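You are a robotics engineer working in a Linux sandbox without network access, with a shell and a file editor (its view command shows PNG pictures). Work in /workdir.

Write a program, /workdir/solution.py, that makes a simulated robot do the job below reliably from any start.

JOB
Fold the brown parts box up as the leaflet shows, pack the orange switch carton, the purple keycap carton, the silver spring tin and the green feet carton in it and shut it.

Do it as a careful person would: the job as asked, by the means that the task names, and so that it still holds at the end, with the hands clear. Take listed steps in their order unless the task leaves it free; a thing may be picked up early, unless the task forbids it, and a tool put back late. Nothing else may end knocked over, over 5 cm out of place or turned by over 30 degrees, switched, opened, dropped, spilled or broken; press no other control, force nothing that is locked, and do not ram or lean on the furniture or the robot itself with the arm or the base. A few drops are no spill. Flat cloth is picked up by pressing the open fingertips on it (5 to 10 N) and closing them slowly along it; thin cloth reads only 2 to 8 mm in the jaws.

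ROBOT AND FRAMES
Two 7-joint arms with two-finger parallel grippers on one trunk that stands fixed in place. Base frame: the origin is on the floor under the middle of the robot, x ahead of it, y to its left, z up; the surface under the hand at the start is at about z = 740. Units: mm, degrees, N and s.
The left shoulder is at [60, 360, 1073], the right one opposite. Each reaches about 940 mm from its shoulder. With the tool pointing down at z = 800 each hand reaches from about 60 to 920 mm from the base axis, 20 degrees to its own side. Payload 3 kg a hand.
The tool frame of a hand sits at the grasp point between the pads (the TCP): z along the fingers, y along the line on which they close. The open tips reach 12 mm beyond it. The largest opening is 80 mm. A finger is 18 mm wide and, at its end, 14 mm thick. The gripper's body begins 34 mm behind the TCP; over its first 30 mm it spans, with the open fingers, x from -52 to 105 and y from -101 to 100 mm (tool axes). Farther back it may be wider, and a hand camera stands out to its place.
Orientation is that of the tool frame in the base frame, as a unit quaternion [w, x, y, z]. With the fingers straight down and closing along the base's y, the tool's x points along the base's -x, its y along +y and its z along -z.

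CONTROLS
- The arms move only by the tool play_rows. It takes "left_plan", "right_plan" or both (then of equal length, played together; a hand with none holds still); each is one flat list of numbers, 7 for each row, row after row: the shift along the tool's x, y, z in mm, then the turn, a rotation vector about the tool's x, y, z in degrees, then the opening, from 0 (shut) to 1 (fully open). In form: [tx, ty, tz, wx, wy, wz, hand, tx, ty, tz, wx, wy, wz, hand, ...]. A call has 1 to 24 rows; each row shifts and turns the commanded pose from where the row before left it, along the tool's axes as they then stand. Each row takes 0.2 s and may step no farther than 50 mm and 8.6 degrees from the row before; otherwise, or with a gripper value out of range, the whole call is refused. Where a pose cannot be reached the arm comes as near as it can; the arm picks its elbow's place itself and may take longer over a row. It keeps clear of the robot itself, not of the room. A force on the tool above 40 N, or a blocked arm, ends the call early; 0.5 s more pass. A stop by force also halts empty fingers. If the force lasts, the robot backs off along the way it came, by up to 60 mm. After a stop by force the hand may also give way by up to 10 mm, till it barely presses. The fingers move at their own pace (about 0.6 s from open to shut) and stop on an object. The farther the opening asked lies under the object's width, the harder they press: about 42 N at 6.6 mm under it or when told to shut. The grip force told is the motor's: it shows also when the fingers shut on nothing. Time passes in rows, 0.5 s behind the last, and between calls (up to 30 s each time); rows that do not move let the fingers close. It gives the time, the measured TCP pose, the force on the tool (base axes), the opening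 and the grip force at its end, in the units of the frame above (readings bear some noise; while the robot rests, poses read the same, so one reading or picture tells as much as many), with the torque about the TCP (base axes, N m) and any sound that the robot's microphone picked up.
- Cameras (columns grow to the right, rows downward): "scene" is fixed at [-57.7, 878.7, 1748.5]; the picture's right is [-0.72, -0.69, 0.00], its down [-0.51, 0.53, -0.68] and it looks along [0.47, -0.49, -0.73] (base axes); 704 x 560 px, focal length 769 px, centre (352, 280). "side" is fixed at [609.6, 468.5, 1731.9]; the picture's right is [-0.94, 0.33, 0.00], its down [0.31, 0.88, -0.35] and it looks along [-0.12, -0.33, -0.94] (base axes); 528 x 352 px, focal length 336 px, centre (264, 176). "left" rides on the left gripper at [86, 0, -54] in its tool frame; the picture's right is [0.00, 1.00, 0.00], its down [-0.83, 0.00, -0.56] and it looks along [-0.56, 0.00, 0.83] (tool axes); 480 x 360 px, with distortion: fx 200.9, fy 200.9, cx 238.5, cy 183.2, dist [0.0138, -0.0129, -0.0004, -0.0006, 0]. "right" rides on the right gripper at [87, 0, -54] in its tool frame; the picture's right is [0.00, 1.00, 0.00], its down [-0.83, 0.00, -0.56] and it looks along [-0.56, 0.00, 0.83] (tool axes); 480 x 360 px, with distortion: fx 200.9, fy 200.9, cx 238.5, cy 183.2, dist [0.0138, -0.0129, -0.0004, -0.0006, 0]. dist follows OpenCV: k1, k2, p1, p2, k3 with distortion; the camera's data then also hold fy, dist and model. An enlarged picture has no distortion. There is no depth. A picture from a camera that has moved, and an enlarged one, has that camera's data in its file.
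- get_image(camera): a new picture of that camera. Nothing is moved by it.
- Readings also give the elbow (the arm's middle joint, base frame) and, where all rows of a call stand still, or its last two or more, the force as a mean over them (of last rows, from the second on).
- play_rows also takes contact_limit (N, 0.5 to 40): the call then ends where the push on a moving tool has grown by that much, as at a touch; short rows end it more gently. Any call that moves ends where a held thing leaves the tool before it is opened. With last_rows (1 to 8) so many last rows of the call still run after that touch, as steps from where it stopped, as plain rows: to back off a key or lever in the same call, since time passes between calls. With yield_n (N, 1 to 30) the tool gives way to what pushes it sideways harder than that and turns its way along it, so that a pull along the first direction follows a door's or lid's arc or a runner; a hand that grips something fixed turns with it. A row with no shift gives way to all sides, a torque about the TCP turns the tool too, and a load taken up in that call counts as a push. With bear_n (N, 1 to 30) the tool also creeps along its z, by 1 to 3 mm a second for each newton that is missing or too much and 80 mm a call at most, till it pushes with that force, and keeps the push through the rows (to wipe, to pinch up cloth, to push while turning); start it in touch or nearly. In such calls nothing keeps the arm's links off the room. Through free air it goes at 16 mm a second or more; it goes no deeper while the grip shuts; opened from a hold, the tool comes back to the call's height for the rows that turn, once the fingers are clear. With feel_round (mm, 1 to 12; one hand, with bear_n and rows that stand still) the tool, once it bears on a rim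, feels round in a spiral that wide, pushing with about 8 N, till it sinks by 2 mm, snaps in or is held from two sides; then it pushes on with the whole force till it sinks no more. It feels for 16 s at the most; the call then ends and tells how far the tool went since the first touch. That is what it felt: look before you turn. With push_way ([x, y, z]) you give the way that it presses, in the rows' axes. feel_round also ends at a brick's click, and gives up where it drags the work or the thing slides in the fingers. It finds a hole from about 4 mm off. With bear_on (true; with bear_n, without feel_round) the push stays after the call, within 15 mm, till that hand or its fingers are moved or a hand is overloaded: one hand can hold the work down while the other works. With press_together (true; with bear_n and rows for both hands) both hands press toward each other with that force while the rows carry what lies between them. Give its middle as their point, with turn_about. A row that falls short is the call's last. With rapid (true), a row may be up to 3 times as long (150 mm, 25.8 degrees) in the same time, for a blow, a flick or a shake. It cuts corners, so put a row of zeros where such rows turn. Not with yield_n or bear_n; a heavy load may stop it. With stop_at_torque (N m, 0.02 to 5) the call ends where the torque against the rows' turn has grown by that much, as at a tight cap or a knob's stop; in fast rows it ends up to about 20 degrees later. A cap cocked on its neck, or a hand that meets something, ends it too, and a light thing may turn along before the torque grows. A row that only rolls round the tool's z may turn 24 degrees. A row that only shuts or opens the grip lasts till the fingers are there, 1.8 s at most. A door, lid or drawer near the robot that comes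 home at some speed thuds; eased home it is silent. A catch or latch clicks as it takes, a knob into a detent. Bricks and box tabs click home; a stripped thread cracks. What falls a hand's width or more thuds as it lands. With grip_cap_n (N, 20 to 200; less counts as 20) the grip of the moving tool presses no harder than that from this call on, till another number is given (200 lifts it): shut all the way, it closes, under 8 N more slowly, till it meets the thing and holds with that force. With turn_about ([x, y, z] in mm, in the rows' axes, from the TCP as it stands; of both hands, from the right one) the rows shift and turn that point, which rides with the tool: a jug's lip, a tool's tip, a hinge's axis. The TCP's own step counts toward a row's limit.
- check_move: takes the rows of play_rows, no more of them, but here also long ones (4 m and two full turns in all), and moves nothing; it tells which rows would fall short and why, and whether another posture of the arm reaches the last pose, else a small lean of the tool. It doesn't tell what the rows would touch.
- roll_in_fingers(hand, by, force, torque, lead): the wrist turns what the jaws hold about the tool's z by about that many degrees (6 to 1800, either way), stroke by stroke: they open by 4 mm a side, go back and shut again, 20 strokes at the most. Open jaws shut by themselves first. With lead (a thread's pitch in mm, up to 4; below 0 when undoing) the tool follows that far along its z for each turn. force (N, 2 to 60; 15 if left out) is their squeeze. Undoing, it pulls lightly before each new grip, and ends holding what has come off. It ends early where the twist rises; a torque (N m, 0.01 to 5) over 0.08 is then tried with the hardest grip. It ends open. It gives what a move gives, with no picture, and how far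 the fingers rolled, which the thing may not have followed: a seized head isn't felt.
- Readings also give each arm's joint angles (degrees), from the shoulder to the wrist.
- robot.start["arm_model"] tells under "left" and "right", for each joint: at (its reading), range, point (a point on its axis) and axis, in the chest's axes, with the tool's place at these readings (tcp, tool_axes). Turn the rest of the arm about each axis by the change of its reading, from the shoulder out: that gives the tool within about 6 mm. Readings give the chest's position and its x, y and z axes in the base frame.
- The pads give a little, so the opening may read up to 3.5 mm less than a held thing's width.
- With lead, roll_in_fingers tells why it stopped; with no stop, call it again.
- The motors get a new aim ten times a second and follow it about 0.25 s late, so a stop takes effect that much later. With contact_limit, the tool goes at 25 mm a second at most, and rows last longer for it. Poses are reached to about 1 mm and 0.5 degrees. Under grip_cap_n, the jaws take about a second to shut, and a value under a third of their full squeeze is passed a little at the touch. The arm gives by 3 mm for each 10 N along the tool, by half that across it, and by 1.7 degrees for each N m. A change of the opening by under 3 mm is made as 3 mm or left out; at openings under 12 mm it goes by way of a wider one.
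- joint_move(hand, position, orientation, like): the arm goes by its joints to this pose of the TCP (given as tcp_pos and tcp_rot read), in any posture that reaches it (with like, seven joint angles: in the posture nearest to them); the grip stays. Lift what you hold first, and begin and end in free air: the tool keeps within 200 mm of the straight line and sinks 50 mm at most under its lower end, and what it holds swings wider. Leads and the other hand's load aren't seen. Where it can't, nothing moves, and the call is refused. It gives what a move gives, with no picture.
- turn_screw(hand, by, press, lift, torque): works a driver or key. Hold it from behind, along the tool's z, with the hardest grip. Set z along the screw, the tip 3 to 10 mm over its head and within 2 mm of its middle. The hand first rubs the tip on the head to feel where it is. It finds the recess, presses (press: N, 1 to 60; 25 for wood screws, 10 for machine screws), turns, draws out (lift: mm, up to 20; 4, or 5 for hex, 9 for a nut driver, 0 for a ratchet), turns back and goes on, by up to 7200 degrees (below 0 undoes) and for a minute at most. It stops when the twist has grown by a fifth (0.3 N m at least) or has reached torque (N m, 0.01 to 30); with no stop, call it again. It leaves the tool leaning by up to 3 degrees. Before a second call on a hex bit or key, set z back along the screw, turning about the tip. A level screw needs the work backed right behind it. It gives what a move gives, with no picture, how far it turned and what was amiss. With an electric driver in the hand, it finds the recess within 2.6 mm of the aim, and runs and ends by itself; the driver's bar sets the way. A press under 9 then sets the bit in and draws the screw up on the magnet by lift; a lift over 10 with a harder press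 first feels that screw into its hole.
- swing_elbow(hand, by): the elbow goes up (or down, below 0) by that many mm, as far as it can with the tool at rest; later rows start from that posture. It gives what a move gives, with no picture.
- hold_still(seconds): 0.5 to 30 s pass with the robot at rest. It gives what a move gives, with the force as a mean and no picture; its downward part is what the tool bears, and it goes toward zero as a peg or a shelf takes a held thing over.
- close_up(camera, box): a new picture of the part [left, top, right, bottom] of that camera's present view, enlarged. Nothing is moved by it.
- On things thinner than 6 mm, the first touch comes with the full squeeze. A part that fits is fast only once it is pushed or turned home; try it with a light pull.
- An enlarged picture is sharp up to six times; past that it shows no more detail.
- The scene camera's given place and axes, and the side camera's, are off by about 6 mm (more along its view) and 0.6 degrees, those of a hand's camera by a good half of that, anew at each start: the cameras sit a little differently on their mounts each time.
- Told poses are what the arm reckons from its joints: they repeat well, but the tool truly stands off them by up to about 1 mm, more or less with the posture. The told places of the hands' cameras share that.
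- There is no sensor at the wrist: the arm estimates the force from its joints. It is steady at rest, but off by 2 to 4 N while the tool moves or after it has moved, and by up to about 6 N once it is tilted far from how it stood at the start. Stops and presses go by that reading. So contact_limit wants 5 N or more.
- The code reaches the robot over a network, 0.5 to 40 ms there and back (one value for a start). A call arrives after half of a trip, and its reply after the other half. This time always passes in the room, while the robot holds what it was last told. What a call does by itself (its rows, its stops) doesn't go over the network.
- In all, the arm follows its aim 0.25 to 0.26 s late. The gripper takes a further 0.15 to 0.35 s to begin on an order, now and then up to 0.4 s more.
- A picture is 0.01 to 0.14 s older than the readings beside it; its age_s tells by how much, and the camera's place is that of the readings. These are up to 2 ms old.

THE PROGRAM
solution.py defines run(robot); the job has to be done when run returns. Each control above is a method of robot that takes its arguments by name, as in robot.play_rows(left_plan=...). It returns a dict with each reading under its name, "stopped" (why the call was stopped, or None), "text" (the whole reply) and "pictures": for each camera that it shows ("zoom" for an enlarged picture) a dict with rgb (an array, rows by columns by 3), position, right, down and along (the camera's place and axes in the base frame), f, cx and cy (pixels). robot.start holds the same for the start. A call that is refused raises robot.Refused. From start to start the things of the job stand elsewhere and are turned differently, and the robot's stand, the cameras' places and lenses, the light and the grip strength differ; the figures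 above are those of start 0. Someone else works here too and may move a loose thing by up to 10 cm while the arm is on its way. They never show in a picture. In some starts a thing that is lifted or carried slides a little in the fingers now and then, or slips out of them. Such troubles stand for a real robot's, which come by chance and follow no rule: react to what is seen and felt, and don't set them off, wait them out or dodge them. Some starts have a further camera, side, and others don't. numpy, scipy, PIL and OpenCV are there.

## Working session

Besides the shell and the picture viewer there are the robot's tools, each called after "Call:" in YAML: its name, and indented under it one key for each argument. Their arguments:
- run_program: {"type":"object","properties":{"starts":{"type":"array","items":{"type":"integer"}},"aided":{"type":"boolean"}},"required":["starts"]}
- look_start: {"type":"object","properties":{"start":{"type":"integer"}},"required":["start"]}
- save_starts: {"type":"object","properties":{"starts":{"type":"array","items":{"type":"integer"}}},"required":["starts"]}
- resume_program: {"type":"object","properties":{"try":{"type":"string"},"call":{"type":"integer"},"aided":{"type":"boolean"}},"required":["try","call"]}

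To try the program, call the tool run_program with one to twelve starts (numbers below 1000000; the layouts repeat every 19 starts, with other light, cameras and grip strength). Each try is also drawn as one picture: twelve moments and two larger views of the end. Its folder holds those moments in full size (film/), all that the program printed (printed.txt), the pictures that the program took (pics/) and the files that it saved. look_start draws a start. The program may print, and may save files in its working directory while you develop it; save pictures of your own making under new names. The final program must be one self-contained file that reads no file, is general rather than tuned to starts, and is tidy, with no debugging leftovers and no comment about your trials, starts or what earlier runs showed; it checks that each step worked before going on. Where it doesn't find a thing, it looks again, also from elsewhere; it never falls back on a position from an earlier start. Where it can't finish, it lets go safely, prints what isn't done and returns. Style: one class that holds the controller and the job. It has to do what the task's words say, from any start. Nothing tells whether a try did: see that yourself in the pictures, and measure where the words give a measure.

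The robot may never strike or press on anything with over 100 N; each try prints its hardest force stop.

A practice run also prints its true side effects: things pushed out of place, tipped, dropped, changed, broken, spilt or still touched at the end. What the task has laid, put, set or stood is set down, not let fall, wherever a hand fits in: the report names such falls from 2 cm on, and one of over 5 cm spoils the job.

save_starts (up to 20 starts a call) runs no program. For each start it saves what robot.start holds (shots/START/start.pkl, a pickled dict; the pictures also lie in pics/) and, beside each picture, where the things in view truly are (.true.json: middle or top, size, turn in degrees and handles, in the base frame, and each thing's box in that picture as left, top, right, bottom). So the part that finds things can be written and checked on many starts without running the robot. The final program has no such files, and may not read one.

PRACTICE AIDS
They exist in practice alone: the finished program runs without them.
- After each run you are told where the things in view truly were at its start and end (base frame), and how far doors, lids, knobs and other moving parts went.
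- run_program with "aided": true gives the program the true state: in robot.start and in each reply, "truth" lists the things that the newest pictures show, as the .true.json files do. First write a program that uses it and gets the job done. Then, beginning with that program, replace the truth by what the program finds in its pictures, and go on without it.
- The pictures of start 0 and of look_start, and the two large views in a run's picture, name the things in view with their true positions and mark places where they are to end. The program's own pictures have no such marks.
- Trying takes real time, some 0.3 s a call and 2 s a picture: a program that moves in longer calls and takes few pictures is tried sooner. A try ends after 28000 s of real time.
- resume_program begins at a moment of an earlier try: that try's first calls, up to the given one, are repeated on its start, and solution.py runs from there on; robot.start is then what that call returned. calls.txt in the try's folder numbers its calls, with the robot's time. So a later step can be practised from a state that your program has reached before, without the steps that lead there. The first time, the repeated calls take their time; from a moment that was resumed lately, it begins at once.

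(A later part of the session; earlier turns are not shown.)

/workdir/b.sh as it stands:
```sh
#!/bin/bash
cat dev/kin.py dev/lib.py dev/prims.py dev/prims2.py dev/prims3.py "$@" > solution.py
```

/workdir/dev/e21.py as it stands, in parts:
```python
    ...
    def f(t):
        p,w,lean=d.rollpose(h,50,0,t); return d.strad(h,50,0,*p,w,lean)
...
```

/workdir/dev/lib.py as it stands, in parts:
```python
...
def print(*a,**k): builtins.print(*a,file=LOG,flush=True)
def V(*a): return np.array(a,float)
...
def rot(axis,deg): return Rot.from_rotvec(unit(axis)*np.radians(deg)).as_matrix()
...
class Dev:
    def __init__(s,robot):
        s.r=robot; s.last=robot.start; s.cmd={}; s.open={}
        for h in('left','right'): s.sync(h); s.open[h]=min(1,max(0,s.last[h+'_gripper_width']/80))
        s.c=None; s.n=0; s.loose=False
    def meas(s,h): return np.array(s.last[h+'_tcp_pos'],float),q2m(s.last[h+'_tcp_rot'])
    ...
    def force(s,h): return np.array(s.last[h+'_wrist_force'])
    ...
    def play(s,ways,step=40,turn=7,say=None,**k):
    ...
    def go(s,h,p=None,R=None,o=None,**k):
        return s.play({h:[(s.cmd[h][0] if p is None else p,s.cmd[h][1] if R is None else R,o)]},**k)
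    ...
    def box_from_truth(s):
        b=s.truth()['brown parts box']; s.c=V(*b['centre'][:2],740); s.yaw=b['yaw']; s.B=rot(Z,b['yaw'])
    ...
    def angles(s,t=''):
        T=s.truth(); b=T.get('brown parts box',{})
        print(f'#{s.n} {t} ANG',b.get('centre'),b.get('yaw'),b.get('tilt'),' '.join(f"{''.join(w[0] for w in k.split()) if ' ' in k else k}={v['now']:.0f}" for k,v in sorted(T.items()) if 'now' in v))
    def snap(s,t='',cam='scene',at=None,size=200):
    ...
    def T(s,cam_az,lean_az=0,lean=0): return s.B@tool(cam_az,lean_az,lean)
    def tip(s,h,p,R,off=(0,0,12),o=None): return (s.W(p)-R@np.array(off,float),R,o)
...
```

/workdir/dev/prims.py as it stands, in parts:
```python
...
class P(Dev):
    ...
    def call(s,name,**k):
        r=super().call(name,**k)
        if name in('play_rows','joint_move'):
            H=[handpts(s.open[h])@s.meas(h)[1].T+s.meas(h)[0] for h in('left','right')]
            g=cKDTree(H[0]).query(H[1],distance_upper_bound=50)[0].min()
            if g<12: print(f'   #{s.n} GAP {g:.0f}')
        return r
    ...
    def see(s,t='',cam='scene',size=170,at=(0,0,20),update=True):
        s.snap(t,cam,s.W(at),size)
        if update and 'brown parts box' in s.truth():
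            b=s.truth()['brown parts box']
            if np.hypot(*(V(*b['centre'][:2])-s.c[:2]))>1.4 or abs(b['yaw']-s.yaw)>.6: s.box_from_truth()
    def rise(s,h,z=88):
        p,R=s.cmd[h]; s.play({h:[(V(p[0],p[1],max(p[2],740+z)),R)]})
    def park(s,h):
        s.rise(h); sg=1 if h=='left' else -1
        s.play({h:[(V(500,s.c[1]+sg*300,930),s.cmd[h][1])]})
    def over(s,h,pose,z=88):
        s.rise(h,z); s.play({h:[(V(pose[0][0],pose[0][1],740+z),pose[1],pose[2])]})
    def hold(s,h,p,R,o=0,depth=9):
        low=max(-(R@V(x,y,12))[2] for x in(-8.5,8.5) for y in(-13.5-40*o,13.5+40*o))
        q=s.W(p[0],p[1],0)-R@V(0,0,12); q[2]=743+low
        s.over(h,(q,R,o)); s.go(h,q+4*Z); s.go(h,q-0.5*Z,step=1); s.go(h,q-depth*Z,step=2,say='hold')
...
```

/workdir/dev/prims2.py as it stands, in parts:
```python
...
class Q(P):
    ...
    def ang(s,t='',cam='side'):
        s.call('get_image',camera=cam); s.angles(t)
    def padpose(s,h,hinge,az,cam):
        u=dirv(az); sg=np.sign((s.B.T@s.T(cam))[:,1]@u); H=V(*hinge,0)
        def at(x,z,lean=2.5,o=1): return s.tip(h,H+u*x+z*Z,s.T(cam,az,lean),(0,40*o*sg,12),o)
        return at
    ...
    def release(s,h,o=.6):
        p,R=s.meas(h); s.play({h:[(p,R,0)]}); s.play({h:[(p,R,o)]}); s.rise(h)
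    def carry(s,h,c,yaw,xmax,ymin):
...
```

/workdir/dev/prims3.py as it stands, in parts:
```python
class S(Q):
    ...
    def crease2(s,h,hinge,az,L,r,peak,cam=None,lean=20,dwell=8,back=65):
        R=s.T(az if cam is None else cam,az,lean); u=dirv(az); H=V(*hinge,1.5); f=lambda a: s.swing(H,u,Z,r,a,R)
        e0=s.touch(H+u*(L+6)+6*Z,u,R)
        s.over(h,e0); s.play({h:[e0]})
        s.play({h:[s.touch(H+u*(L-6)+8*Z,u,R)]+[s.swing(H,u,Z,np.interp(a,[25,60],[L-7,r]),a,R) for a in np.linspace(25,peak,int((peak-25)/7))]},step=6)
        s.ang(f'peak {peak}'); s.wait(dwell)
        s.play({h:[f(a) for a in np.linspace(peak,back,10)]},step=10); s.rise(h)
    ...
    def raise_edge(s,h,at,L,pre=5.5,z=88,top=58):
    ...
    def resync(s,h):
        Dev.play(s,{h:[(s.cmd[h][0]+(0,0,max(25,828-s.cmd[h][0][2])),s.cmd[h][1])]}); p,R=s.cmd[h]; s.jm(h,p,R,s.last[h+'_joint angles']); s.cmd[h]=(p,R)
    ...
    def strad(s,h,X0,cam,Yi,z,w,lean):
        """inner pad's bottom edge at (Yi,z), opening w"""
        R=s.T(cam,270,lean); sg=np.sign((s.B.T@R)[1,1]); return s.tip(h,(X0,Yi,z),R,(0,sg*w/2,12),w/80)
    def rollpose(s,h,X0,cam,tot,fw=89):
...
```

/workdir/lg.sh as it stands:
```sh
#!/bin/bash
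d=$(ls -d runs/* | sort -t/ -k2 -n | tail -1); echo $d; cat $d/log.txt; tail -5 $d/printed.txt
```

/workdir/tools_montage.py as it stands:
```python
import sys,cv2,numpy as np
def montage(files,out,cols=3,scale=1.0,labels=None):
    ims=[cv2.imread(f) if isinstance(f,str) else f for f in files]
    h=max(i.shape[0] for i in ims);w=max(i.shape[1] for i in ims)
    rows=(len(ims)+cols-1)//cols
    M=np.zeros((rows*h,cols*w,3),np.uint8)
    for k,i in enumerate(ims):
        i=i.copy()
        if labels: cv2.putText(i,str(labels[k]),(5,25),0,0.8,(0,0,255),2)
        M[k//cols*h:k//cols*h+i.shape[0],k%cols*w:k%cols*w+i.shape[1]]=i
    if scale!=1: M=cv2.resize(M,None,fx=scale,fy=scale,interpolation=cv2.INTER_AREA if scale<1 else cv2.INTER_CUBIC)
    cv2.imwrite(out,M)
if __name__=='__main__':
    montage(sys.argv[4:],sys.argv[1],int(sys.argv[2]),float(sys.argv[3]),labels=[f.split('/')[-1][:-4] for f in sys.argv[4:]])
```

```bash
cd /workdir; ./lg.sh | cut -c1-170
```

```text
runs/038_start4
[493. 195. 740.] -90.0
#1 press l p [505.8 293.4 778.8] err [0.3 0.4 2.8] 0.3 loc [-98.4  12.8  38.8] Fl [ 2.3 -5.8 13.2] w 2.7 q [ 34  33 -27 122  23  60 -11]
#6 150 ANG [498.0, 196.0, 743.0] -88.0 1 bw=0 fw=91 iw=13 lbe=85 lfe=108 llw=0 ls=89 lid=-0 lf=0 rbe=85 rfe=97 rs=80 wt=39
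     [ 2.  -5.9  3.6] 48.0 [ 1.  -1.1 -0.8]
#8 185 ANG [498.0, 196.0, 741.0] -88.0 0 bw=0 fw=91 iw=30 lbe=85 lfe=111 llw=0 ls=88 lid=-0 rbe=85 rfe=98 rlw=0 rs=83 wt=54
     [ 1.1 -6.   9.5] 48.0 [-0.1 -0.9  3.4]
#10 230 ANG [496.0, 196.0, 741.0] -89.0 0 bw=0 fw=88 iw=61 lbe=85 lfe=89 llw=0 ls=88 lid=-0 rbe=85 rfe=90 rlw=0 rs=88 wt=80
     [-1.6  0.8  3.8] 35.9 [-0.1  2.   1.6]
#12 245 ANG [494.0, 196.0, 741.0] -90.0 0 bw=0 fw=88 iw=70 lbe=85 lfe=89 llw=0 ls=88 lid=-0 rbe=85 rfe=89 rlw=0 rs=89 wt=83
     [-2.   1.2  3.9] 27.7 [-0.1  2.7  1.4]
#13 shut r p [436.5 145.8 768.1] err [2.5 0.8 6.1] 0.4 loc [ 49.2 -56.5  28.1] Fl [ 1.   0.8 13.6] w 9.0 q [ 15  52  41 104 -50  43  -7]
#15 shut ANG [494.0, 197.0, 741.0] -90.0 0 bw=0 fw=90 iw=109 lbe=85 lfe=90 llw=0 ls=88 lid=-0 rbe=85 rfe=90 rlw=0 rs=88 wt=71
#21 open ANG [488.0, 196.0, 742.0] -91.0 0 bw=-0 fw=87 iw=88 lbe=85 lfe=89 llw=0 ls=88 lid=0 rbe=85 rfe=89 rlw=0 rs=88 wt=61
#25 end ANG [491.0, 194.0, 742.0] -90.0 0 lbe=85 lfe=86 ls=82 rbe=85 rfe=86 rs=81
```

```bash
cd /workdir; python3 -c "
import cv2
a=cv2.imread('tmp/rect.png');print(a.shape)
cv2.imwrite('tmp/m.png',cv2.resize(a,None,fx=.7,fy=.7,interpolation=cv2.INTER_AREA))
"; cat topview.py | head -30; tail -14 runs/038_start4/calls.txt
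```

```text
(1920, 1360, 3)
import pickle,cv2,numpy as np
from tools_montage import montage
ims=[]
for i in range(19):
    s=pickle.load(open(f'shots/{i}/start.pkl','rb'));p=s['pictures']['side']
    Yg,Xg=np.meshgrid(np.arange(650,-450,-3.),np.arange(1100,150,-3.))
    P=np.stack([Xg,Yg,740+0*Xg],-1)-p['position']
    z=P@p['along'];u=P@p['right']/z*p['f']+p['cx'];v=P@p['down']/z*p['f']+p['cy']
    I=cv2.remap(p['rgb'][...,::-1].copy(),u.astype('f4'),v.astype('f4'),cv2.INTER_CUBIC)
    for x in(300,800): cv2.line(I,(0,(1100-x)//3),(400,(1100-x)//3),(0,255,0),1)
    cv2.line(I,(650//3,0),(650//3,400),(0,255,0),1)
    ims.append(I)
montage(ims,'tmp/m1.png',5,1,list(range(19)))
146 306.3 s get_image
147 307.6 s play_rows
148 309.1 s hold_still
149 309.1 s get_image
150 309.8 s play_rows
151 311.8 s play_rows
152 312.7 s play_rows
153 315.6 s play_rows
154 317.2 s play_rows
155 317.2 s get_image
156 318.9 s play_rows
157 321.8 s play_rows
158 321.8 s get_image
159 321.8 s close_up
```

View /workdir/tmp/m.png

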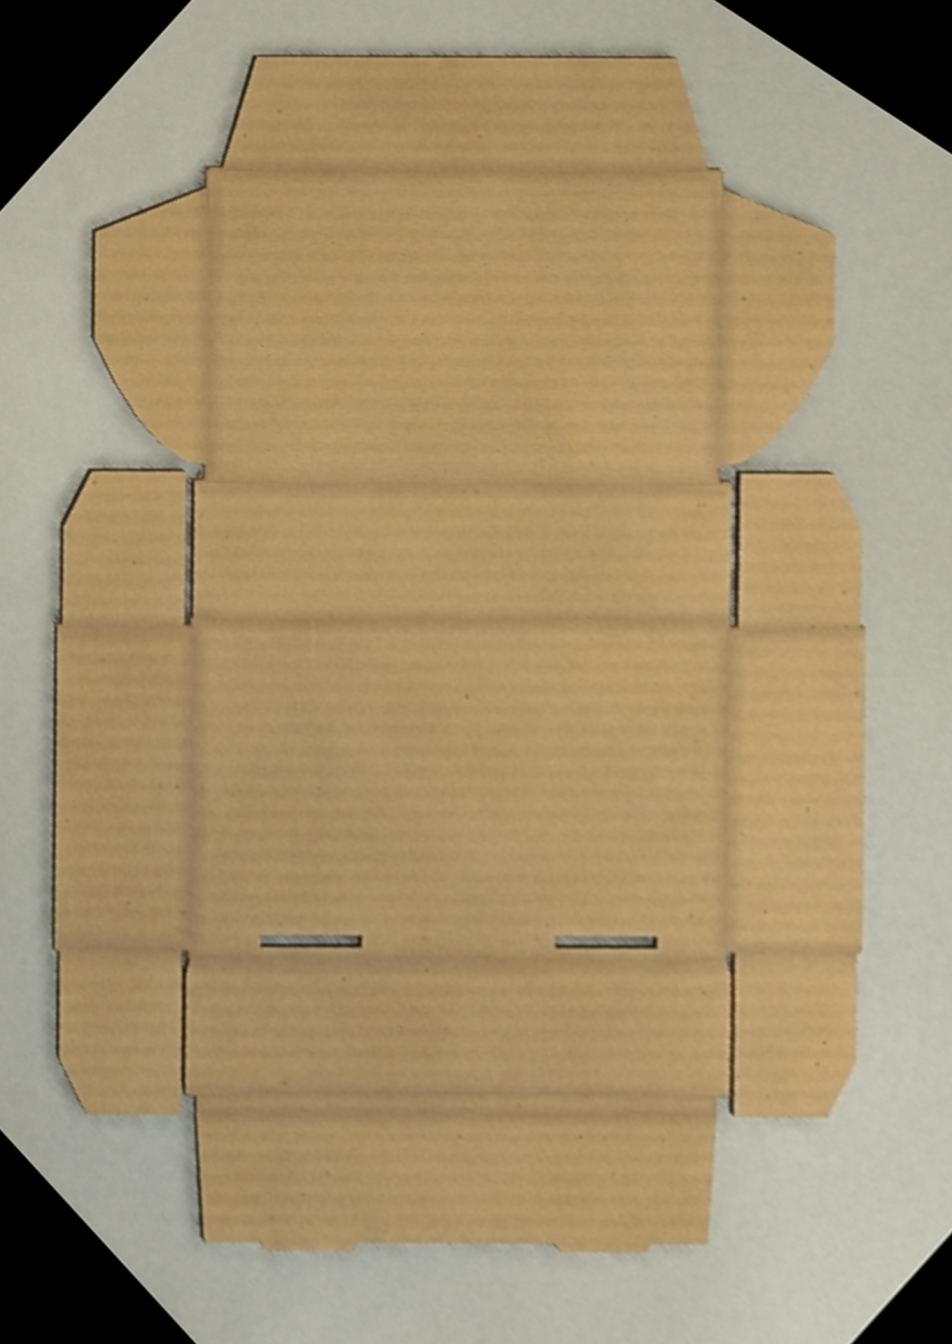

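```bash
cd /workdir; cat > dev/e22.py <<'E'
def run(robot):
    d=S(robot); d.c=V(494,196,740); d.yaw=-90; d.B=rot(Z,-90); d.loose=True; h='right'; d.open['left']=0
    d.cmd[h]=(V(434,145,762),d.T(0)); d.open[h]=0
    def st(t,*ps):
        r=d.play({h:[d.strad(h,51,0,*p) for p in ps]+[d.strad(h,51,0,*ps[-1])]*2},step=3,turn=3); d.ang(t,'right')
        print('    ',d.B.T@d.force(h),d.last[h+'_gripper_width'],d.B.T@(d.meas(h)[0]-d.cmd[h][0]),[k for k in r if 'sound' in k],r['text'][-80:] if 'click' in r['text'] else '')
    st('in4',(-59,10,0,-4)); st('in9',(-60,10,0,-9)); st('0',(-59,10,0,0))
    st('open',(-40,16,26,13)); st('shut13',(-58,10,0,13),(-58,10,0,13),(-58,10,0,13)); st('up',(-58.5,10,0,0)); st('in',(-59,10,0,-5))
    st('open',(-48,12,20,0))
E
./b.sh dev/e22.py
```

```text
(no output)
```

Call:
resume_program:
  try: "038_start4"
  call: 149
  aided: true

```text
start 4: the program ran to its end; ended at 324 s after 16 calls; force stops 0; side effects: parts box left side is still touched; picture: runs/039_start4/film.png
truly, at the start (base frame, mm): brown parts box middle [554.0, 134.0, 741.0], turned -78.0 degrees; orange switch carton middle [437.0, -211.0, 754.0], turned 50.0 degrees; brown parts box inside top [556.0, 134.0, 743.0], turned -78.0 degrees; purple keycap carton middle [558.0, -193.0, 753.0], turned 43.0 degrees; silver spring tin middle [490.0, -266.0, 753.0], turned 47.0 degrees; green feet carton middle [505.0, -137.0, 753.0], turned 53.0 degrees; teal t-shirt middle [529.0, -536.0, 786.0], its own corners (two of the hem, then the upper outer ends) [[627.0, -579.0, 742.0], [595.0, -560.0, 741.0], [626.0, -496.0, 770.0], [625.0, -510.0, 744.0]], the middle of its top edge [470.0, -515.0, 819.0], 12% lying open; brown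 parts box left back ear middle [614.0, 270.0, 741.0], turned to 0.0 degrees (shut 90.0, open 0.0); brown parts box left lid wing middle [699.0, 276.0, 741.0], turned to 0.0 degrees (shut 90.0, open 0.0); brown parts box back wall middle [639.0, 151.0, 741.0], turned to -0.0 degrees (shut 90.0, open 0.0); brown parts box lid middle [718.0, 167.0, 741.0], turned to -0.0 degrees (shut 90.0, open 0.0); blue order tray middle [496.0, -204.0, 746.0], turned 47.0 degrees; brown parts box left side middle [530.0, 253.0, 741.0], turned to 0.0 degrees (shut 90.0, open 0.0); brown parts box lid flap middle [793.0, 183.0, 741.0], turned to 0.0 degrees (shut 90.0, open 0.0); brown parts box right lid wing middle [743.0, 60.0, 741.0], turned to 0.0 degrees (shut 90.0, open 0.0); brown parts box right back ear middle [663.0, 33.0, 741.0], turned to 0.0 degrees (shut 90.0, open 0.0)
truly, at the end (base frame, mm): brown parts box middle [494.0, 196.0, 742.0], turned -90.0 degrees; brown parts box inside top [496.0, 196.0, 743.0], turned -90.0 degrees; green feet carton middle [505.0, -137.0, 753.0], turned 53.0 degrees; brown parts box right front ear middle [436.0, 128.0, 767.0], turned to 89.6 degrees (shut 90.0, open 0.0); brown parts box left side middle [494.0, 293.0, 766.0], turned to 88.5 degrees (shut 90.0, open 0.0); brown parts box front wall middle [432.0, 196.0, 766.0], turned to 89.6 degrees (shut 90.0, open 0.0); brown parts box inner wall middle [439.0, 196.0, 768.0], turned to 104.6 degrees (shut 90.0, open 0.0); brown parts box left back ear middle [554.0, 266.0, 767.0], turned to 85.0 degrees (shut 90.0, open 0.0); brown parts box wall top middle [435.0, 196.0, 792.0], turned to 74.2 degrees (shut 90.0, open 0.0); brown parts box right side middle [494.0, 99.0, 767.0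], turned to 88.5 degrees (shut 90.0, open 0.0); brown parts box left front ear middle [435.0, 264.0, 767.0], turned to 89.6 degrees (shut 90.0, open 0.0); brown parts box right back ear middle [555.0, 127.0, 767.0], turned to 84.9 degrees (shut 90.0, open 0.0); brown parts box back wall middle [580.0, 196.0, 742.0], turned to 0.1 degrees (shut 90.0, open 0.0); brown parts box left lid wing middle [664.0, 306.0, 742.0], turned to 0.4 degrees (shut 90.0, open 0.0); brown parts box lid middle [661.0, 197.0, 742.0], turned to -0.0 degrees (shut 90.0, open 0.0); brown parts box right lid wing middle [664.0, 87.0, 742.0], turned to 0.5 degrees (shut 90.0, open 0.0)
truly, parts that move: brown parts box left back ear turns from 90 (shut) to 0 (open) degrees: 0 at the start, 0 to 85 on the way, 85 at the end; brown parts box left lid wing turns from 90 (shut) to 0 (open) degrees: 0 at the start, 0 to 0.4 on the way, 0.4 at the end; brown parts box back wall turns from 90 (shut) to 0 (open) degrees: -0 at the start, -0 to 0.6 on the way, 0.1 at the end; brown parts box lid turns from 90 (shut) to 0 (open) degrees: -0 at the start, -0 to -0 on the way, -0 at the end; brown parts box left side turns from 90 (shut) to 0 (open) degrees: 0 at the start, 0 to 89.7 on the way, 88.5 at the end; brown parts box lid flap turns from 90 (shut) to 0 (open) degrees: 0 at the start, 0 to 0 on the way, 0 at the end; brown parts box right lid wing turns from 90 (shut) to 0 (open) degrees: 0 at the start, 0 to 0.5 on the way, 0.5 at the end; brown parts box right back ear turns from 90 (shut) to 0 (open) degrees: 0 at the start, 0 to 85 on the way, 84.9 at the end
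```

```bash
cd /workdir; ./lg.sh | cut -c1-170 | sed 's/lbe=8. //;s/llw=0 //;s/lid=-\?0 //;s/rlw=0 //'
```

```text
runs/039_start4
#2 in4 ANG [494.0, 197.0, 741.0] -90.0 0 bw=0 fw=90 iw=107 lfe=90 ls=88 rbe=85 rfe=90 rs=88 wt=74
     [ 3.7 -4.  15.2] 9.4 [-0.6  1.   5.9] [] 
#3 OFF r p [436.9 145.7 767.8] err [1.  0.7 5.9] 5.3 loc [ 50.3 -57.1  27.8] Fl [ 0.7 -3.7 15.1] w 9.4 q [ 13  54  43 102 -46  46 -11]
#4 in9 ANG [494.0, 197.0, 741.0] -90.0 0 bw=0 fw=90 iw=106 lfe=90 ls=88 rbe=85 rfe=90 rs=88 wt=74
     [ 0.7 -3.7 15.1] 9.4 [-0.7  1.   5.9] [] 
#5 OFF r p [436.5 145.6 767.4] err [1.5 0.6 5.4] 3.3 loc [ 50.4 -57.5  27.4] Fl [ 0.4 -0.2 13. ] w 9.4 q [ 16  51  39 105 -52  41  -4]
#6 0 ANG [494.0, 197.0, 741.0] -90.0 0 bw=0 fw=90 iw=107 lfe=90 ls=88 rbe=85 rfe=90 rs=88 wt=73
     [ 0.4 -0.2 13. ] 9.4 [-0.6  1.5  5.4] [] 
#7 OFF r p [439.3 144.7 764.4] err [ 0.7 -0.3 -0.4] 4.3 loc [ 51.3 -54.7  24.4] Fl [-1.1 -0.1  0.8] w 26.1 q [ 26  46  30 108 -67  36  13]
#8 open ANG [494.0, 196.0, 741.0] -90.0 0 bw=0 fw=88 iw=94 lfe=89 ls=88 rbe=85 rfe=89 rs=88 wt=63
     [-1.1 -0.1  0.8] 26.1 [ 0.3  0.7 -0.4] [] 
#9 OFF r p [433.8 145.  761.8] err [0.5 0.  0.1] 3.0 loc [ 51.  -60.2  21.8] Fl [-0.2 -0.7  3.8] w 13.7 q [ 25  46  30 108 -66  36  12]
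#10 shut13 ANG [493.0, 196.0, 742.0] -90.0 0 bw=0 fw=90 iw=108 lfe=90 ls=88 rbe=85 rfe=90 rs=88 wt=72
     [-0.2 -0.7  3.8] 13.7 [0.  0.5 0.1] [] 
#11 OFF r p [435.7 144.6 761. ] err [ 0.2 -0.4 -1. ] 3.1 loc [ 51.4 -58.3  21. ] Fl [-1.5 -1.8  0.9] w 9.4 q [ 17  51  38 105 -52  41  -4]
#12 up ANG [494.0, 196.0, 742.0] -90.0 0 bw=0 fw=90 iw=106 lfe=90 ls=88 rbe=85 rfe=90 rs=88 wt=74
     [-1.5 -1.8  0.9] 9.4 [ 0.4  0.2 -1. ] [] 
#13 OFF r p [436.  144.5 761.2] err [-0.  -0.5 -0.8] 4.5 loc [ 51.5 -58.   21.2] Fl [-1.9 -1.7  0.9] w 9.0 q [ 16  53  40 104 -48  43  -8]
#14 in ANG [494.0, 196.0, 742.0] -90.0 0 bw=0 fw=90 iw=105 lfe=90 ls=89 rbe=85 rfe=90 rs=89 wt=75
     [-1.9 -1.7  0.9] 9.0 [ 0.5 -0.  -0.8] [] 
#15 OFF r p [435.6 144.9 761.9] err [-0.4 -0.1 -2.1] 4.1 loc [ 51.1 -58.4  21.9] Fl [-1.  -0.3  1.3] w 20.3 q [ 18  50  37 105 -52  40  -3]
#16 open ANG [494.0, 196.0, 742.0] -90.0 0 bw=0 fw=90 iw=105 lfe=90 ls=88 rbe=85 rfe=90 rs=88 wt=74
     [-1.  -0.3  1.3] 20.3 [ 0.1 -0.4 -2.1] [] 
```

```bash
cd /workdir; python3 - <<'E'
s=open('dev/prims.py').read()
s=s.replace("""        r=super().call(name,**k)
        if name in""","""        r=super().call(name,**k)
        ex={a:b for a,b in r.items() if not a.startswith(('left_','right_','chest')) and a not in('time','text','pictures','truth','stopped')}
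        if ex: print(f'   #{s.n} EX',str(ex)[:200])
        if getattr(s,'verbose',0): print(r['text']); s.verbose-=1
        if name in""")
open('dev/prims.py','w').write(s)
E
cat >> dev/e22.py <<'E'
    d.release('left'); d.park('left'); d.go(h,o=.5); d.resync(h); d.see('free',update=False,size=130)
    R=d.T(0); f=lambda z: d.tip(h,(0,-50,z),R,(0,0,12),0)
    d.over(h,f(60))
    for z in (56,50,47,44,41):
        d.play({h:[f(z)]*3},step=2); d.ang(str(z),'right'); print('    ',d.B.T@d.force(h),d.B.T@(d.meas(h)[0]-d.cmd[h][0]))
    d.verbose=1; d.rise(h); d.ang('end','right'); d.park(h); d.see('end',update=False,size=130)
E
./b.sh dev/e22.py
```

```text
(no output)
```

Call:
resume_program:
  try: "038_start4"
  call: 149
  aided: true

```text
start 4: the program ran to its end; ended at 345 s after 40 calls; force stops 0; side effects: none; picture: runs/040_start4/film.png
truly, at the start (base frame, mm): brown parts box middle [554.0, 134.0, 741.0], turned -78.0 degrees; orange switch carton middle [437.0, -211.0, 754.0], turned 50.0 degrees; brown parts box inside top [556.0, 134.0, 743.0], turned -78.0 degrees; purple keycap carton middle [558.0, -193.0, 753.0], turned 43.0 degrees; silver spring tin middle [490.0, -266.0, 753.0], turned 47.0 degrees; green feet carton middle [505.0, -137.0, 753.0], turned 53.0 degrees; teal t-shirt middle [529.0, -536.0, 786.0], its own corners (two of the hem, then the upper outer ends) [[627.0, -579.0, 742.0], [595.0, -560.0, 741.0], [626.0, -496.0, 770.0], [625.0, -510.0, 744.0]], the middle of its top edge [470.0, -515.0, 819.0], 12% lying open; brown parts box left back ear middle [614.0, 270.0, 741.0], turned to 0.0 degrees (shut 90.0, open 0.0); brown parts box left lid wing middle [699.0, 276.0, 741.0], turned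 to 0.0 degrees (shut 90.0, open 0.0); brown parts box back wall middle [639.0, 151.0, 741.0], turned to -0.0 degrees (shut 90.0, open 0.0); brown parts box lid middle [718.0, 167.0, 741.0], turned to -0.0 degrees (shut 90.0, open 0.0); blue order tray middle [496.0, -204.0, 746.0], turned 47.0 degrees; brown parts box left side middle [530.0, 253.0, 741.0], turned to 0.0 degrees (shut 90.0, open 0.0); brown parts box lid flap middle [793.0, 183.0, 741.0], turned to 0.0 degrees (shut 90.0, open 0.0); brown parts box right lid wing middle [743.0, 60.0, 741.0], turned to 0.0 degrees (shut 90.0, open 0.0); brown parts box right back ear middle [663.0, 33.0, 741.0], turned to 0.0 degrees (shut 90.0, open 0.0)
truly, at the end (base frame, mm): brown parts box middle [493.0, 196.0, 742.0], turned -90.0 degrees; orange switch carton middle [437.0, -211.0, 754.0], turned 50.0 degrees; brown parts box inside top [495.0, 196.0, 743.0], turned -90.0 degrees; purple keycap carton middle [558.0, -193.0, 753.0], turned 43.0 degrees; silver spring tin middle [490.0, -266.0, 753.0], turned 47.0 degrees; green feet carton middle [505.0, -137.0, 753.0], turned 53.0 degrees; blue order tray middle [496.0, -204.0, 746.0], turned 47.0 degrees; yellow duster middle [643.0, 707.0, 767.0], its own corners [[660.0, 665.0, 745.0], [758.0, 703.0, 745.0], [683.0, 642.0, 745.0], [529.0, 713.0, 741.0]], 25% lying open; blue cloth basket middle [680.0, 710.0, 757.0], turned -90.0 degrees; brown parts box left side middle [493.0, 293.0, 766.0], turned to 88.8 degrees (shut 90.0, open 0.0); brown parts box right side middle [493.0, 99.0, 766.0], turned to 88.8 degrees (shut 90.0, open 0.0); brown parts box left front ear middle [434.0, 264.0, 767.0], turned to 89.6 degrees (shut 90.0, open 0.0); brown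 parts box right front ear middle [435.0, 128.0, 767.0], turned to 89.6 degrees (shut 90.0, open 0.0); teal t-shirt middle [529.0, -536.0, 786.0], its own corners (two of the hem, then the upper outer ends) [[627.0, -579.0, 742.0], [595.0, -560.0, 741.0], [626.0, -496.0, 770.0], [625.0, -510.0, 744.0]], the middle of its top edge [470.0, -515.0, 819.0], 12% lying open; brown parts box left back ear middle [553.0, 266.0, 767.0], turned to 85.0 degrees (shut 90.0, open 0.0); brown parts box right back ear middle [554.0, 127.0, 767.0], turned to 84.9 degrees (shut 90.0, open 0.0)
truly, parts that move: brown parts box left back ear turns from 90 (shut) to 0 (open) degrees: 0 at the start, 0 to 85 on the way, 85 at the end; brown parts box left lid wing turns from 90 (shut) to 0 (open) degrees: 0 at the start, 0 to 0 on the way, 0 at the end; brown parts box back wall turns from 90 (shut) to 0 (open) degrees: -0 at the start, -0.2 to 0.1 on the way, -0.2 at the end; brown parts box lid turns from 90 (shut) to 0 (open) degrees: -0 at the start, -0 to -0 on the way, -0 at the end; brown parts box left side turns from 90 (shut) to 0 (open) degrees: 0 at the start, 0 to 88.8 on the way, 88.8 at the end; brown parts box lid flap turns from 90 (shut) to 0 (open) degrees: 0 at the start, 0 to 0 on the way, 0 at the end; brown parts box right lid wing turns from 90 (shut) to 0 (open) degrees: 0 at the start, 0 to 0 on the way, 0 at the end; brown parts box right back ear turns from 90 (shut) to 0 (open) degrees: 0 at the start, 0 to 84.9 on the way, 84.9 at the end
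```

```bash
cd /workdir; ./lg.sh | cut -c1-220 | sed 's/lbe=8. //;s/llw=0 //;s/lid=-\?0 //;s/rlw=0 //' | grep -v OFF
```

```text
runs/040_start4
   #1 EX {"right joints allow a turn about the tool's z of": [190.0, -210.0]}
   #2 EX {'taken': ''}
#2 in4 ANG [494.0, 197.0, 741.0] -90.0 0 bw=0 fw=90 iw=107 lfe=90 ls=88 rbe=85 rfe=90 rs=88 wt=73
     [ 1.3 -4.1 14.7] 9.4 [-0.5  1.   5.7] [] 
   #3 EX {"right joints allow a turn about the tool's z of": [180.0, -50.0]}
   #4 EX {'taken': ''}
#4 in9 ANG [494.0, 197.0, 741.0] -90.0 0 bw=0 fw=90 iw=106 lfe=90 ls=88 rbe=85 rfe=90 rs=88 wt=74
     [ 0.6 -3.7 15.1] 9.4 [-0.5  1.   5.7] [] 
   #5 EX {"right joints allow a turn about the tool's z of": [190.0, -210.0]}
   #6 EX {'taken': ''}
#6 0 ANG [494.0, 197.0, 741.0] -90.0 0 bw=0 fw=90 iw=108 lfe=90 ls=88 rbe=85 rfe=90 rs=88 wt=73
     [ 0.   0.4 12.4] 9.4 [-0.9  1.3  5.5] [] 
   #7 EX {"right joints allow a turn about the tool's z of": [180.0, -220.0]}
   #8 EX {'taken': ''}
#8 open ANG [494.0, 196.0, 741.0] -90.0 0 bw=0 fw=88 iw=93 lfe=89 ls=88 rbe=85 rfe=89 rs=88 wt=64
     [-0.1  0.9  1.9] 26.1 [0.2 0.7 0. ] [] 
   #9 EX {"right joints allow a turn about the tool's z of": [180.0, -220.0]}
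   #10 EX {'taken': ''}
#10 shut13 ANG [493.0, 196.0, 741.0] -90.0 0 bw=-0 fw=90 iw=109 lfe=90 ls=88 rbe=85 rfe=90 rs=88 wt=71
     [-0.8  0.9  3.9] 13.7 [0.6 0.7 0. ] [] 
   #11 EX {"right joints allow a turn about the tool's z of": [190.0, -210.0]}
   #12 EX {'taken': ''}
#12 up ANG [494.0, 196.0, 742.0] -90.0 0 bw=0 fw=90 iw=106 lfe=90 ls=88 rbe=85 rfe=90 rs=88 wt=74
     [-1.1 -1.9  0.9] 9.4 [ 0.4  0.1 -1.1] [] 
   #13 EX {"right joints allow a turn about the tool's z of": [190.0, -210.0]}
   #14 EX {'taken': ''}
#14 in ANG [494.0, 196.0, 742.0] -90.0 0 bw=0 fw=90 iw=105 lfe=90 ls=89 rbe=85 rfe=90 rs=89 wt=75
     [-0.8 -1.5  0.5] 9.0 [ 0.6 -0.  -0.8] [] 
   #15 EX {"right joints allow a turn about the tool's z of": [190.0, -210.0]}
   #16 EX {'taken': ''}
#16 open ANG [494.0, 196.0, 742.0] -90.0 0 bw=0 fw=90 iw=105 lfe=90 ls=88 rbe=85 rfe=90 rs=88 wt=74
     [-0.9 -1.3  1.4] 20.3 [-0.1 -0.5 -2.1] [] 
   #17 EX {"left joints allow a turn about the tool's z of": [250.0, -140.0]}
   #18 EX {"left joints allow a turn about the tool's z of": [250.0, -150.0]}
   #19 EX {"left joints allow a turn about the tool's z of": [210.0, -150.0]}
   #20 EX {"left joints allow a turn about the tool's z of": [220.0, -150.0]}
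   #21 EX {"right joints allow a turn about the tool's z of": [190.0, -210.0]}
   #22 EX {"right joints allow a turn about the tool's z of": [190.0, -210.0]}
   #24 EX {'taken': ''}
   #25 EX {'3.76 times; it has an f, cx and cy of its own': ''}
#25 free ANG [494.0, 196.0, 741.0] -90.0 0 bw=0 fw=90 iw=105 lfe=90 ls=88 rbe=85 rfe=90 rs=88 wt=74
   #26 EX {"right joints allow a turn about the tool's z of": [180.0, -210.0]}
   #27 EX {"right joints allow a turn about the tool's z of": [180.0, -210.0]}
   #28 EX {'taken': ''}
#28 56 ANG [494.0, 196.0, 741.0] -90.0 0 bw=0 fw=90 iw=105 lfe=90 ls=88 rbe=85 rfe=90 rs=88 wt=74
     [-1.5 -0.5  0.4] [-0.5  0.3 -0.8]
   #29 EX {"right joints allow a turn about the tool's z of": [180.0, -210.0]}
   #30 EX {'taken': ''}
#30 50 ANG [494.0, 197.0, 741.0] -90.0 0 bw=-0 fw=90 iw=105 lfe=90 ls=88 rbe=85 rfe=90 rs=88 wt=74
     [-0.  -0.9  6.6] [-0.5  0.4  2.8]
   #31 EX {"right joints allow a turn about the tool's z of": [180.0, -210.0], 'heard': 'click, click'}
   #32 EX {'taken': ''}
#32 47 ANG [494.0, 197.0, 741.0] -90.0 0 bw=-0 fw=90 iw=99 lfe=90 ls=89 rbe=85 rfe=90 rs=89 wt=80
     [ 1.6 -2.1 10.6] [-0.5  0.6  4.6]
   #33 EX {"right joints allow a turn about the tool's z of": [180.0, -210.0]}
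   #34 EX {'taken': ''}
#34 44 ANG [494.0, 197.0, 741.0] -90.0 0 bw=-0 fw=90 iw=99 lfe=90 ls=89 rbe=85 rfe=90 rs=89 wt=80
     [ 3.5 -2.4 15.6] [-0.6  1.   6.8]
   #35 EX {"right joints allow a turn about the tool's z of": [180.0, -210.0]}
   #36 EX {'taken': ''}
#36 41 ANG [494.0, 197.0, 741.0] -90.0 0 bw=-0 fw=90 iw=98 lfe=91 ls=89 rbe=85 rfe=91 rs=89 wt=81
     [ 4.4 -3.2 19.7] [-0.9  1.6  9.8]
   #37 EX {"right joints allow a turn about the tool's z of": [180.0, -210.0]}
time: 341.9
left_tcp_pos: [398.4, 595.8, 935.1]
left_tcp_rot: [0.001, 0.001, 1.0, -0.001]
left_wrist_force: [-1.2, -1.0, -0.9]
left_ft_torque: [-0.07, 0.08, -0.14]
left_gripper_width: 48.0
left_grip_force: 0.0
left_joint angles: [17.4, -16.3, -54.6, 152.1, -21.0, 39.4, -19.7]
left_elbow: [39.0, 437.2, 1390.1]
right_tcp_pos: [443.2, 195.8, 827.4]
right_tcp_rot: [0.0, 0.707, -0.707, 0.0]
right_wrist_force: [-1.4, 0.9, 1.3]
right_ft_torque: [-0.15, -0.16, 0.02]
right_gripper_width: 0.0
right_grip_force: 25.8
right_joint angles: [20.1, 50.4, 41.9, 95.0, -41.3, 51.1, -11.3]
right_elbow: [307.1, -211.0, 1226.9]
right joints allow a turn about the tool's z of: [180.0, -210.0]
chest position: [-0.1, -0.0, 1073.1]
chest axes: [[1.0, 0.0, 0.0001], [0.0, 1.0, 0.0], [-0.0001, 0.0, 1.0]]
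   #38 EX {'taken': ''}
#38 end ANG [493.0, 196.0, 742.0] -90.0 0 bw=-0 fw=90 iw=98 lfe=90 ls=89 rbe=85 rfe=90 rs=89 wt=81
   #39 EX {"right joints allow a turn about the tool's z of": [140.0, -230.0]}
   #40 EX {'3.76 times; it has an f, cx and cy of its own': ''}
#40 end ANG [493.0, 196.0, 742.0] -90.0 0 lfe=90 ls=89 rbe=85 rfe=90 rs=89
```

```bash
cd /workdir
python3 - <<'E'
s=open('dev/prims.py').read()
s=s.replace("""        ex={a:b for a,b in r.items() if not a.startswith(('left_','right_','chest')) and a not in('time','text','pictures','truth','stopped')}
        if ex: print(f'   #{s.n} EX',str(ex)[:200])
""","""        if r.get('heard'): print(f'   #{s.n} HEARD',r['heard'])
""")
open('dev/prims.py','w').write(s)
s=open('dev/lib.py').read()
s=s.replace("""for k,v in sorted(T.items()) if 'now' in v))""","""for k,v in sorted(T.items()) if 'now' in v and (not s.only or any(o in k for o in s.only))))""").replace("s.loose=False","s.loose=False; s.only=()")
open('dev/lib.py','w').write(s)
E
cat > dev/e22.py <<'E'
def run(robot):
    d=S(robot); d.c=V(493,195,740); d.yaw=-90; d.B=rot(Z,-90); d.loose=True; h='right'; d.open['left']=0; d.only=('wall',)
    p,w,lean=d.rollpose(h,50,0,245); d.cmd[h]=d.strad(h,50,0,*p,w,lean)[:2]; d.open[h]=w/80
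    def st(t,*ps):
        r=d.play({h:[d.strad(h,50,0,*p) for p in ps]+[d.strad(h,50,0,*ps[-1])]*3},step=3,turn=3); d.ang(t,'right')
        print('    ',d.B.T@d.force(h),d.last[h+'_gripper_width'],d.last[h+'_grip_force'],d.B.T@(d.meas(h)[0]-d.cmd[h][0]))
    st('down',(-40,9,26,0)); st('down2',(-43,6,22,0)); st('shut',(-58,4,0,0)); st('w10',(-53,2,10,0)); st('w14',(-51,2,14,0)); st('w20',(-48,2,20,0))
E
./b.sh dev/e22.py
```

```text
(no output)
```

Call:
resume_program:
  try: "038_start4"
  call: 146
  aided: true

```text
start 4: the program ran to its end; ended at 318 s after 12 calls; force stops 0; side effects: parts box left side is still touched; parts box roll is still touched; picture: runs/041_start4/film.png
truly, at the start (base frame, mm): brown parts box middle [554.0, 134.0, 741.0], turned -78.0 degrees; orange switch carton middle [437.0, -211.0, 754.0], turned 50.0 degrees; brown parts box inside top [556.0, 134.0, 743.0], turned -78.0 degrees; purple keycap carton middle [558.0, -193.0, 753.0], turned 43.0 degrees; silver spring tin middle [490.0, -266.0, 753.0], turned 47.0 degrees; green feet carton middle [505.0, -137.0, 753.0], turned 53.0 degrees; teal t-shirt middle [529.0, -536.0, 786.0], its own corners (two of the hem, then the upper outer ends) [[627.0, -579.0, 742.0], [595.0, -560.0, 741.0], [626.0, -496.0, 770.0], [625.0, -510.0, 744.0]], the middle of its top edge [470.0, -515.0, 819.0], 12% lying open; brown parts box left back ear middle [614.0, 270.0, 741.0], turned to 0.0 degrees (shut 90.0, open 0.0); brown parts box left lid wing middle [699.0, 276.0, 741.0], turned to 0.0 degrees (shut 90.0, open 0.0); brown parts box back wall middle [639.0, 151.0, 741.0], turned to -0.0 degrees (shut 90.0, open 0.0); brown parts box lid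 middle [718.0, 167.0, 741.0], turned to -0.0 degrees (shut 90.0, open 0.0); blue order tray middle [496.0, -204.0, 746.0], turned 47.0 degrees; brown parts box left side middle [530.0, 253.0, 741.0], turned to 0.0 degrees (shut 90.0, open 0.0); brown parts box lid flap middle [793.0, 183.0, 741.0], turned to 0.0 degrees (shut 90.0, open 0.0); brown parts box right lid wing middle [743.0, 60.0, 741.0], turned to 0.0 degrees (shut 90.0, open 0.0); brown parts box right back ear middle [663.0, 33.0, 741.0], turned to 0.0 degrees (shut 90.0, open 0.0)
truly, at the end (base frame, mm): brown parts box middle [494.0, 196.0, 741.0], turned -90.0 degrees; brown parts box inside top [495.0, 196.0, 743.0], turned -90.0 degrees; brown parts box left side middle [494.0, 293.0, 766.0], turned to 88.7 degrees (shut 90.0, open 0.0); brown parts box right front ear middle [435.0, 129.0, 767.0], turned to 89.6 degrees (shut 90.0, open 0.0); brown parts box front wall middle [432.0, 196.0, 766.0], turned to 89.5 degrees (shut 90.0, open 0.0); brown parts box inner wall middle [439.0, 196.0, 768.0], turned to 98.8 degrees (shut 90.0, open 0.0); brown parts box left back ear middle [554.0, 266.0, 767.0], turned to 85.0 degrees (shut 90.0, open 0.0); brown parts box wall top middle [435.0, 196.0, 791.0], turned to 80.2 degrees (shut 90.0, open 0.0); brown parts box right side middle [494.0, 99.0, 766.0], turned to 88.8 degrees (shut 90.0, open 0.0); brown parts box left front ear middle [435.0, 264.0, 767.0], turned to 89.7 degrees (shut 90.0, open 0.0); brown parts box right back ear middle [554.0, 127.0, 767.0], turned to 84.9 degrees (shut 90.0, open 0.0); brown parts box back wall middle [580.0, 196.0, 741.0], turned to 0.1 degrees (shut 90.0, open 0.0); brown parts box left lid wing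 middle [664.0, 306.0, 742.0], turned to 0.4 degrees (shut 90.0, open 0.0); brown parts box lid middle [661.0, 196.0, 742.0], turned to -0.1 degrees (shut 90.0, open 0.0); brown parts box right lid wing middle [664.0, 86.0, 742.0], turned to 0.5 degrees (shut 90.0, open 0.0); brown parts box lid flap middle [737.0, 196.0, 742.0], turned to 0.0 degrees (shut 90.0, open 0.0)
truly, parts that move: brown parts box left back ear turns from 90 (shut) to 0 (open) degrees: 0 at the start, 0 to 85 on the way, 85 at the end; brown parts box left lid wing turns from 90 (shut) to 0 (open) degrees: 0 at the start, 0 to 0.4 on the way, 0.4 at the end; brown parts box back wall turns from 90 (shut) to 0 (open) degrees: -0 at the start, -0 to 0.6 on the way, 0.1 at the end; brown parts box lid turns from 90 (shut) to 0 (open) degrees: -0 at the start, -0.1 to -0 on the way, -0.1 at the end; brown parts box left side turns from 90 (shut) to 0 (open) degrees: 0 at the start, 0 to 89.7 on the way, 88.7 at the end; brown parts box lid flap turns from 90 (shut) to 0 (open) degrees: 0 at the start, 0 to 0 on the way, 0 at the end; brown parts box right lid wing turns from 90 (shut) to 0 (open) degrees: 0 at the start, 0 to 0.5 on the way, 0.5 at the end; brown parts box right back ear turns from 90 (shut) to 0 (open) degrees: 0 at the start, 0 to 85 on the way, 84.9 at the end
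```

```bash
cd /workdir; ./lg.sh | cut -c1-150 | grep -v OFF
```

```text
runs/041_start4
#2 down ANG [494.0, 196.0, 741.0] -90.0 0 bw=0 fw=88 iw=74 wt=86
     [-1.2  0.3  3.6] 27.7 0.8 [0.4 2.1 0.2]
#4 down2 ANG [493.0, 196.0, 741.0] -90.0 0 bw=0 fw=89 iw=77 wt=86
     [-3.1  1.6  6.1] 22.6 3.3 [0.1 1.9 2. ]
#6 shut ANG [494.0, 196.0, 742.0] -90.0 0 bw=0 fw=90 iw=110 wt=71
     [-1.7 -0.6  6.2] 9.0 28.1 [-0.3  0.6  4.1]
   #7 HEARD click, click
#8 w10 ANG [494.0, 196.0, 741.0] -90.0 0 bw=0 fw=90 iw=99 wt=80
     [-0.3 -2.5 12.7] 12.9 0.0 [-0.6  1.   4.7]
#10 w14 ANG [494.0, 196.0, 742.0] -90.0 0 bw=0 fw=90 iw=99 wt=80
     [-0.7 -1.3  1.5] 14.4 0.1 [-0.1  0.6  5.2]
#12 w20 ANG [494.0, 196.0, 741.0] -90.0 0 bw=0 fw=90 iw=99 wt=80
     [ 0.4 -1.6  2.9] 20.3 0.0 [-0.5  0.5  5.1]
```

```bash
cd /workdir
tail -3 runs/040_start4/calls.txt
cat > dev/e23.py <<'E'
def run(robot):
    d=S(robot); d.box_from_truth(); d.only=('wing','lid','back wall'); d.open={'left':.6,'right':0}
    def wing(h,sx,peak,dwell):
        o='left' if h=='right' else 'right'; az=90-90*sx
        d.hold(o,(-sx*52,182),d.T(180-az,180-az,15),.6,depth=10)
        at=d.padpose(h,(sx*92,182),az,270)
        d.raise_edge(h,at,40.5); d.ang('raised')
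        for t in dwell: d.crease2(h,(sx*92,182),az,40.5,30,peak,dwell=t); d.ang(f'rest {t}')
        d.park(h); d.go(o,d.cmd[o][0]+14*Z,step=3); d.rise(o); d.see('done')
    h='right'; R=d.T(0); f=lambda z,o: d.tip(h,(0,-58.2,z),R,(0,0,12),o)
    d.over(h,f(25,.5)); d.play({h:[f(25,.5)]}); d.play({h:[f(25,0)]},say='grip'); d.carry(h,(470,200),-90,9999,-999); d.release(h); d.see('moved')
    wing('left',-1,150,(.5,8,30,30)); wing('right',1,155,(20,))
    d.park('left'); d.see('end')
E
./b.sh dev/e23.py; python3 dry.py 493 196 -90 2>&1 | tail -30
```

```text
187 341.9 s get_image
188 345.0 s play_rows
189 345.0 s close_up
   dry #18 ['left'] gap 7 bodyz 44 ik 0
   dry #19 ['left'] gap 2 bodyz 44 ik 0
   dry #20 ['left'] gap 4 bodyz 50 ik 0
#21 stroke1 ANG None None None 
   dry #22 ['left'] gap 2 bodyz 45 ik 0
   dry #23 ['left'] gap 2 bodyz 73 ik 0
   dry #24 ['left'] gap 3 bodyz 77 ik 0
#25 raised ANG None None None 
#29 peak 150 ANG None None None 
#33 rest 0.5 ANG None None None 
#37 peak 150 ANG None None None 
#41 rest 8 ANG None None None 
#45 peak 150 ANG None None None 
#49 rest 30 ANG None None None 
#53 peak 150 ANG None None None 
#57 rest 30 ANG None None None 
#61 done ANG None None None 
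   dry #69 ['right'] gap 7 bodyz 44 ik 0
   dry #70 ['right'] gap 2 bodyz 44 ik 0
   dry #71 ['right'] gap 4 bodyz 50 ik 0
#72 stroke1 ANG None None None 
   dry #73 ['right'] gap 2 bodyz 45 ik 0
   dry #74 ['right'] gap 2 bodyz 73 ik 0
   dry #75 ['right'] gap 3 bodyz 77 ik 0
#76 raised ANG None None None 
#80 peak 155 ANG None None None 
#84 rest 20 ANG None None None 
#88 done ANG None None None 
#90 end ANG None None None 
 time 228.69999999999783
```

```bash
cd /workdir; sed -i 's/-sx\*52,182/-sx*68,182/' dev/e23.py; ./b.sh dev/e23.py; python3 dry.py 493 196 -90 2>&1 | grep dry
```

```text
   dry #11 ['right'] gap 5 bodyz 107 ik 0
   dry #19 ['left'] gap 13 bodyz 44 ik 0
   dry #22 ['left'] gap 12 bodyz 45 ik 0
   dry #23 ['left'] gap 10 bodyz 73 ik 0
   dry #70 ['right'] gap 13 bodyz 44 ik 0
   dry #73 ['right'] gap 12 bodyz 45 ik 0
   dry #74 ['right'] gap 10 bodyz 73 ik 0
```

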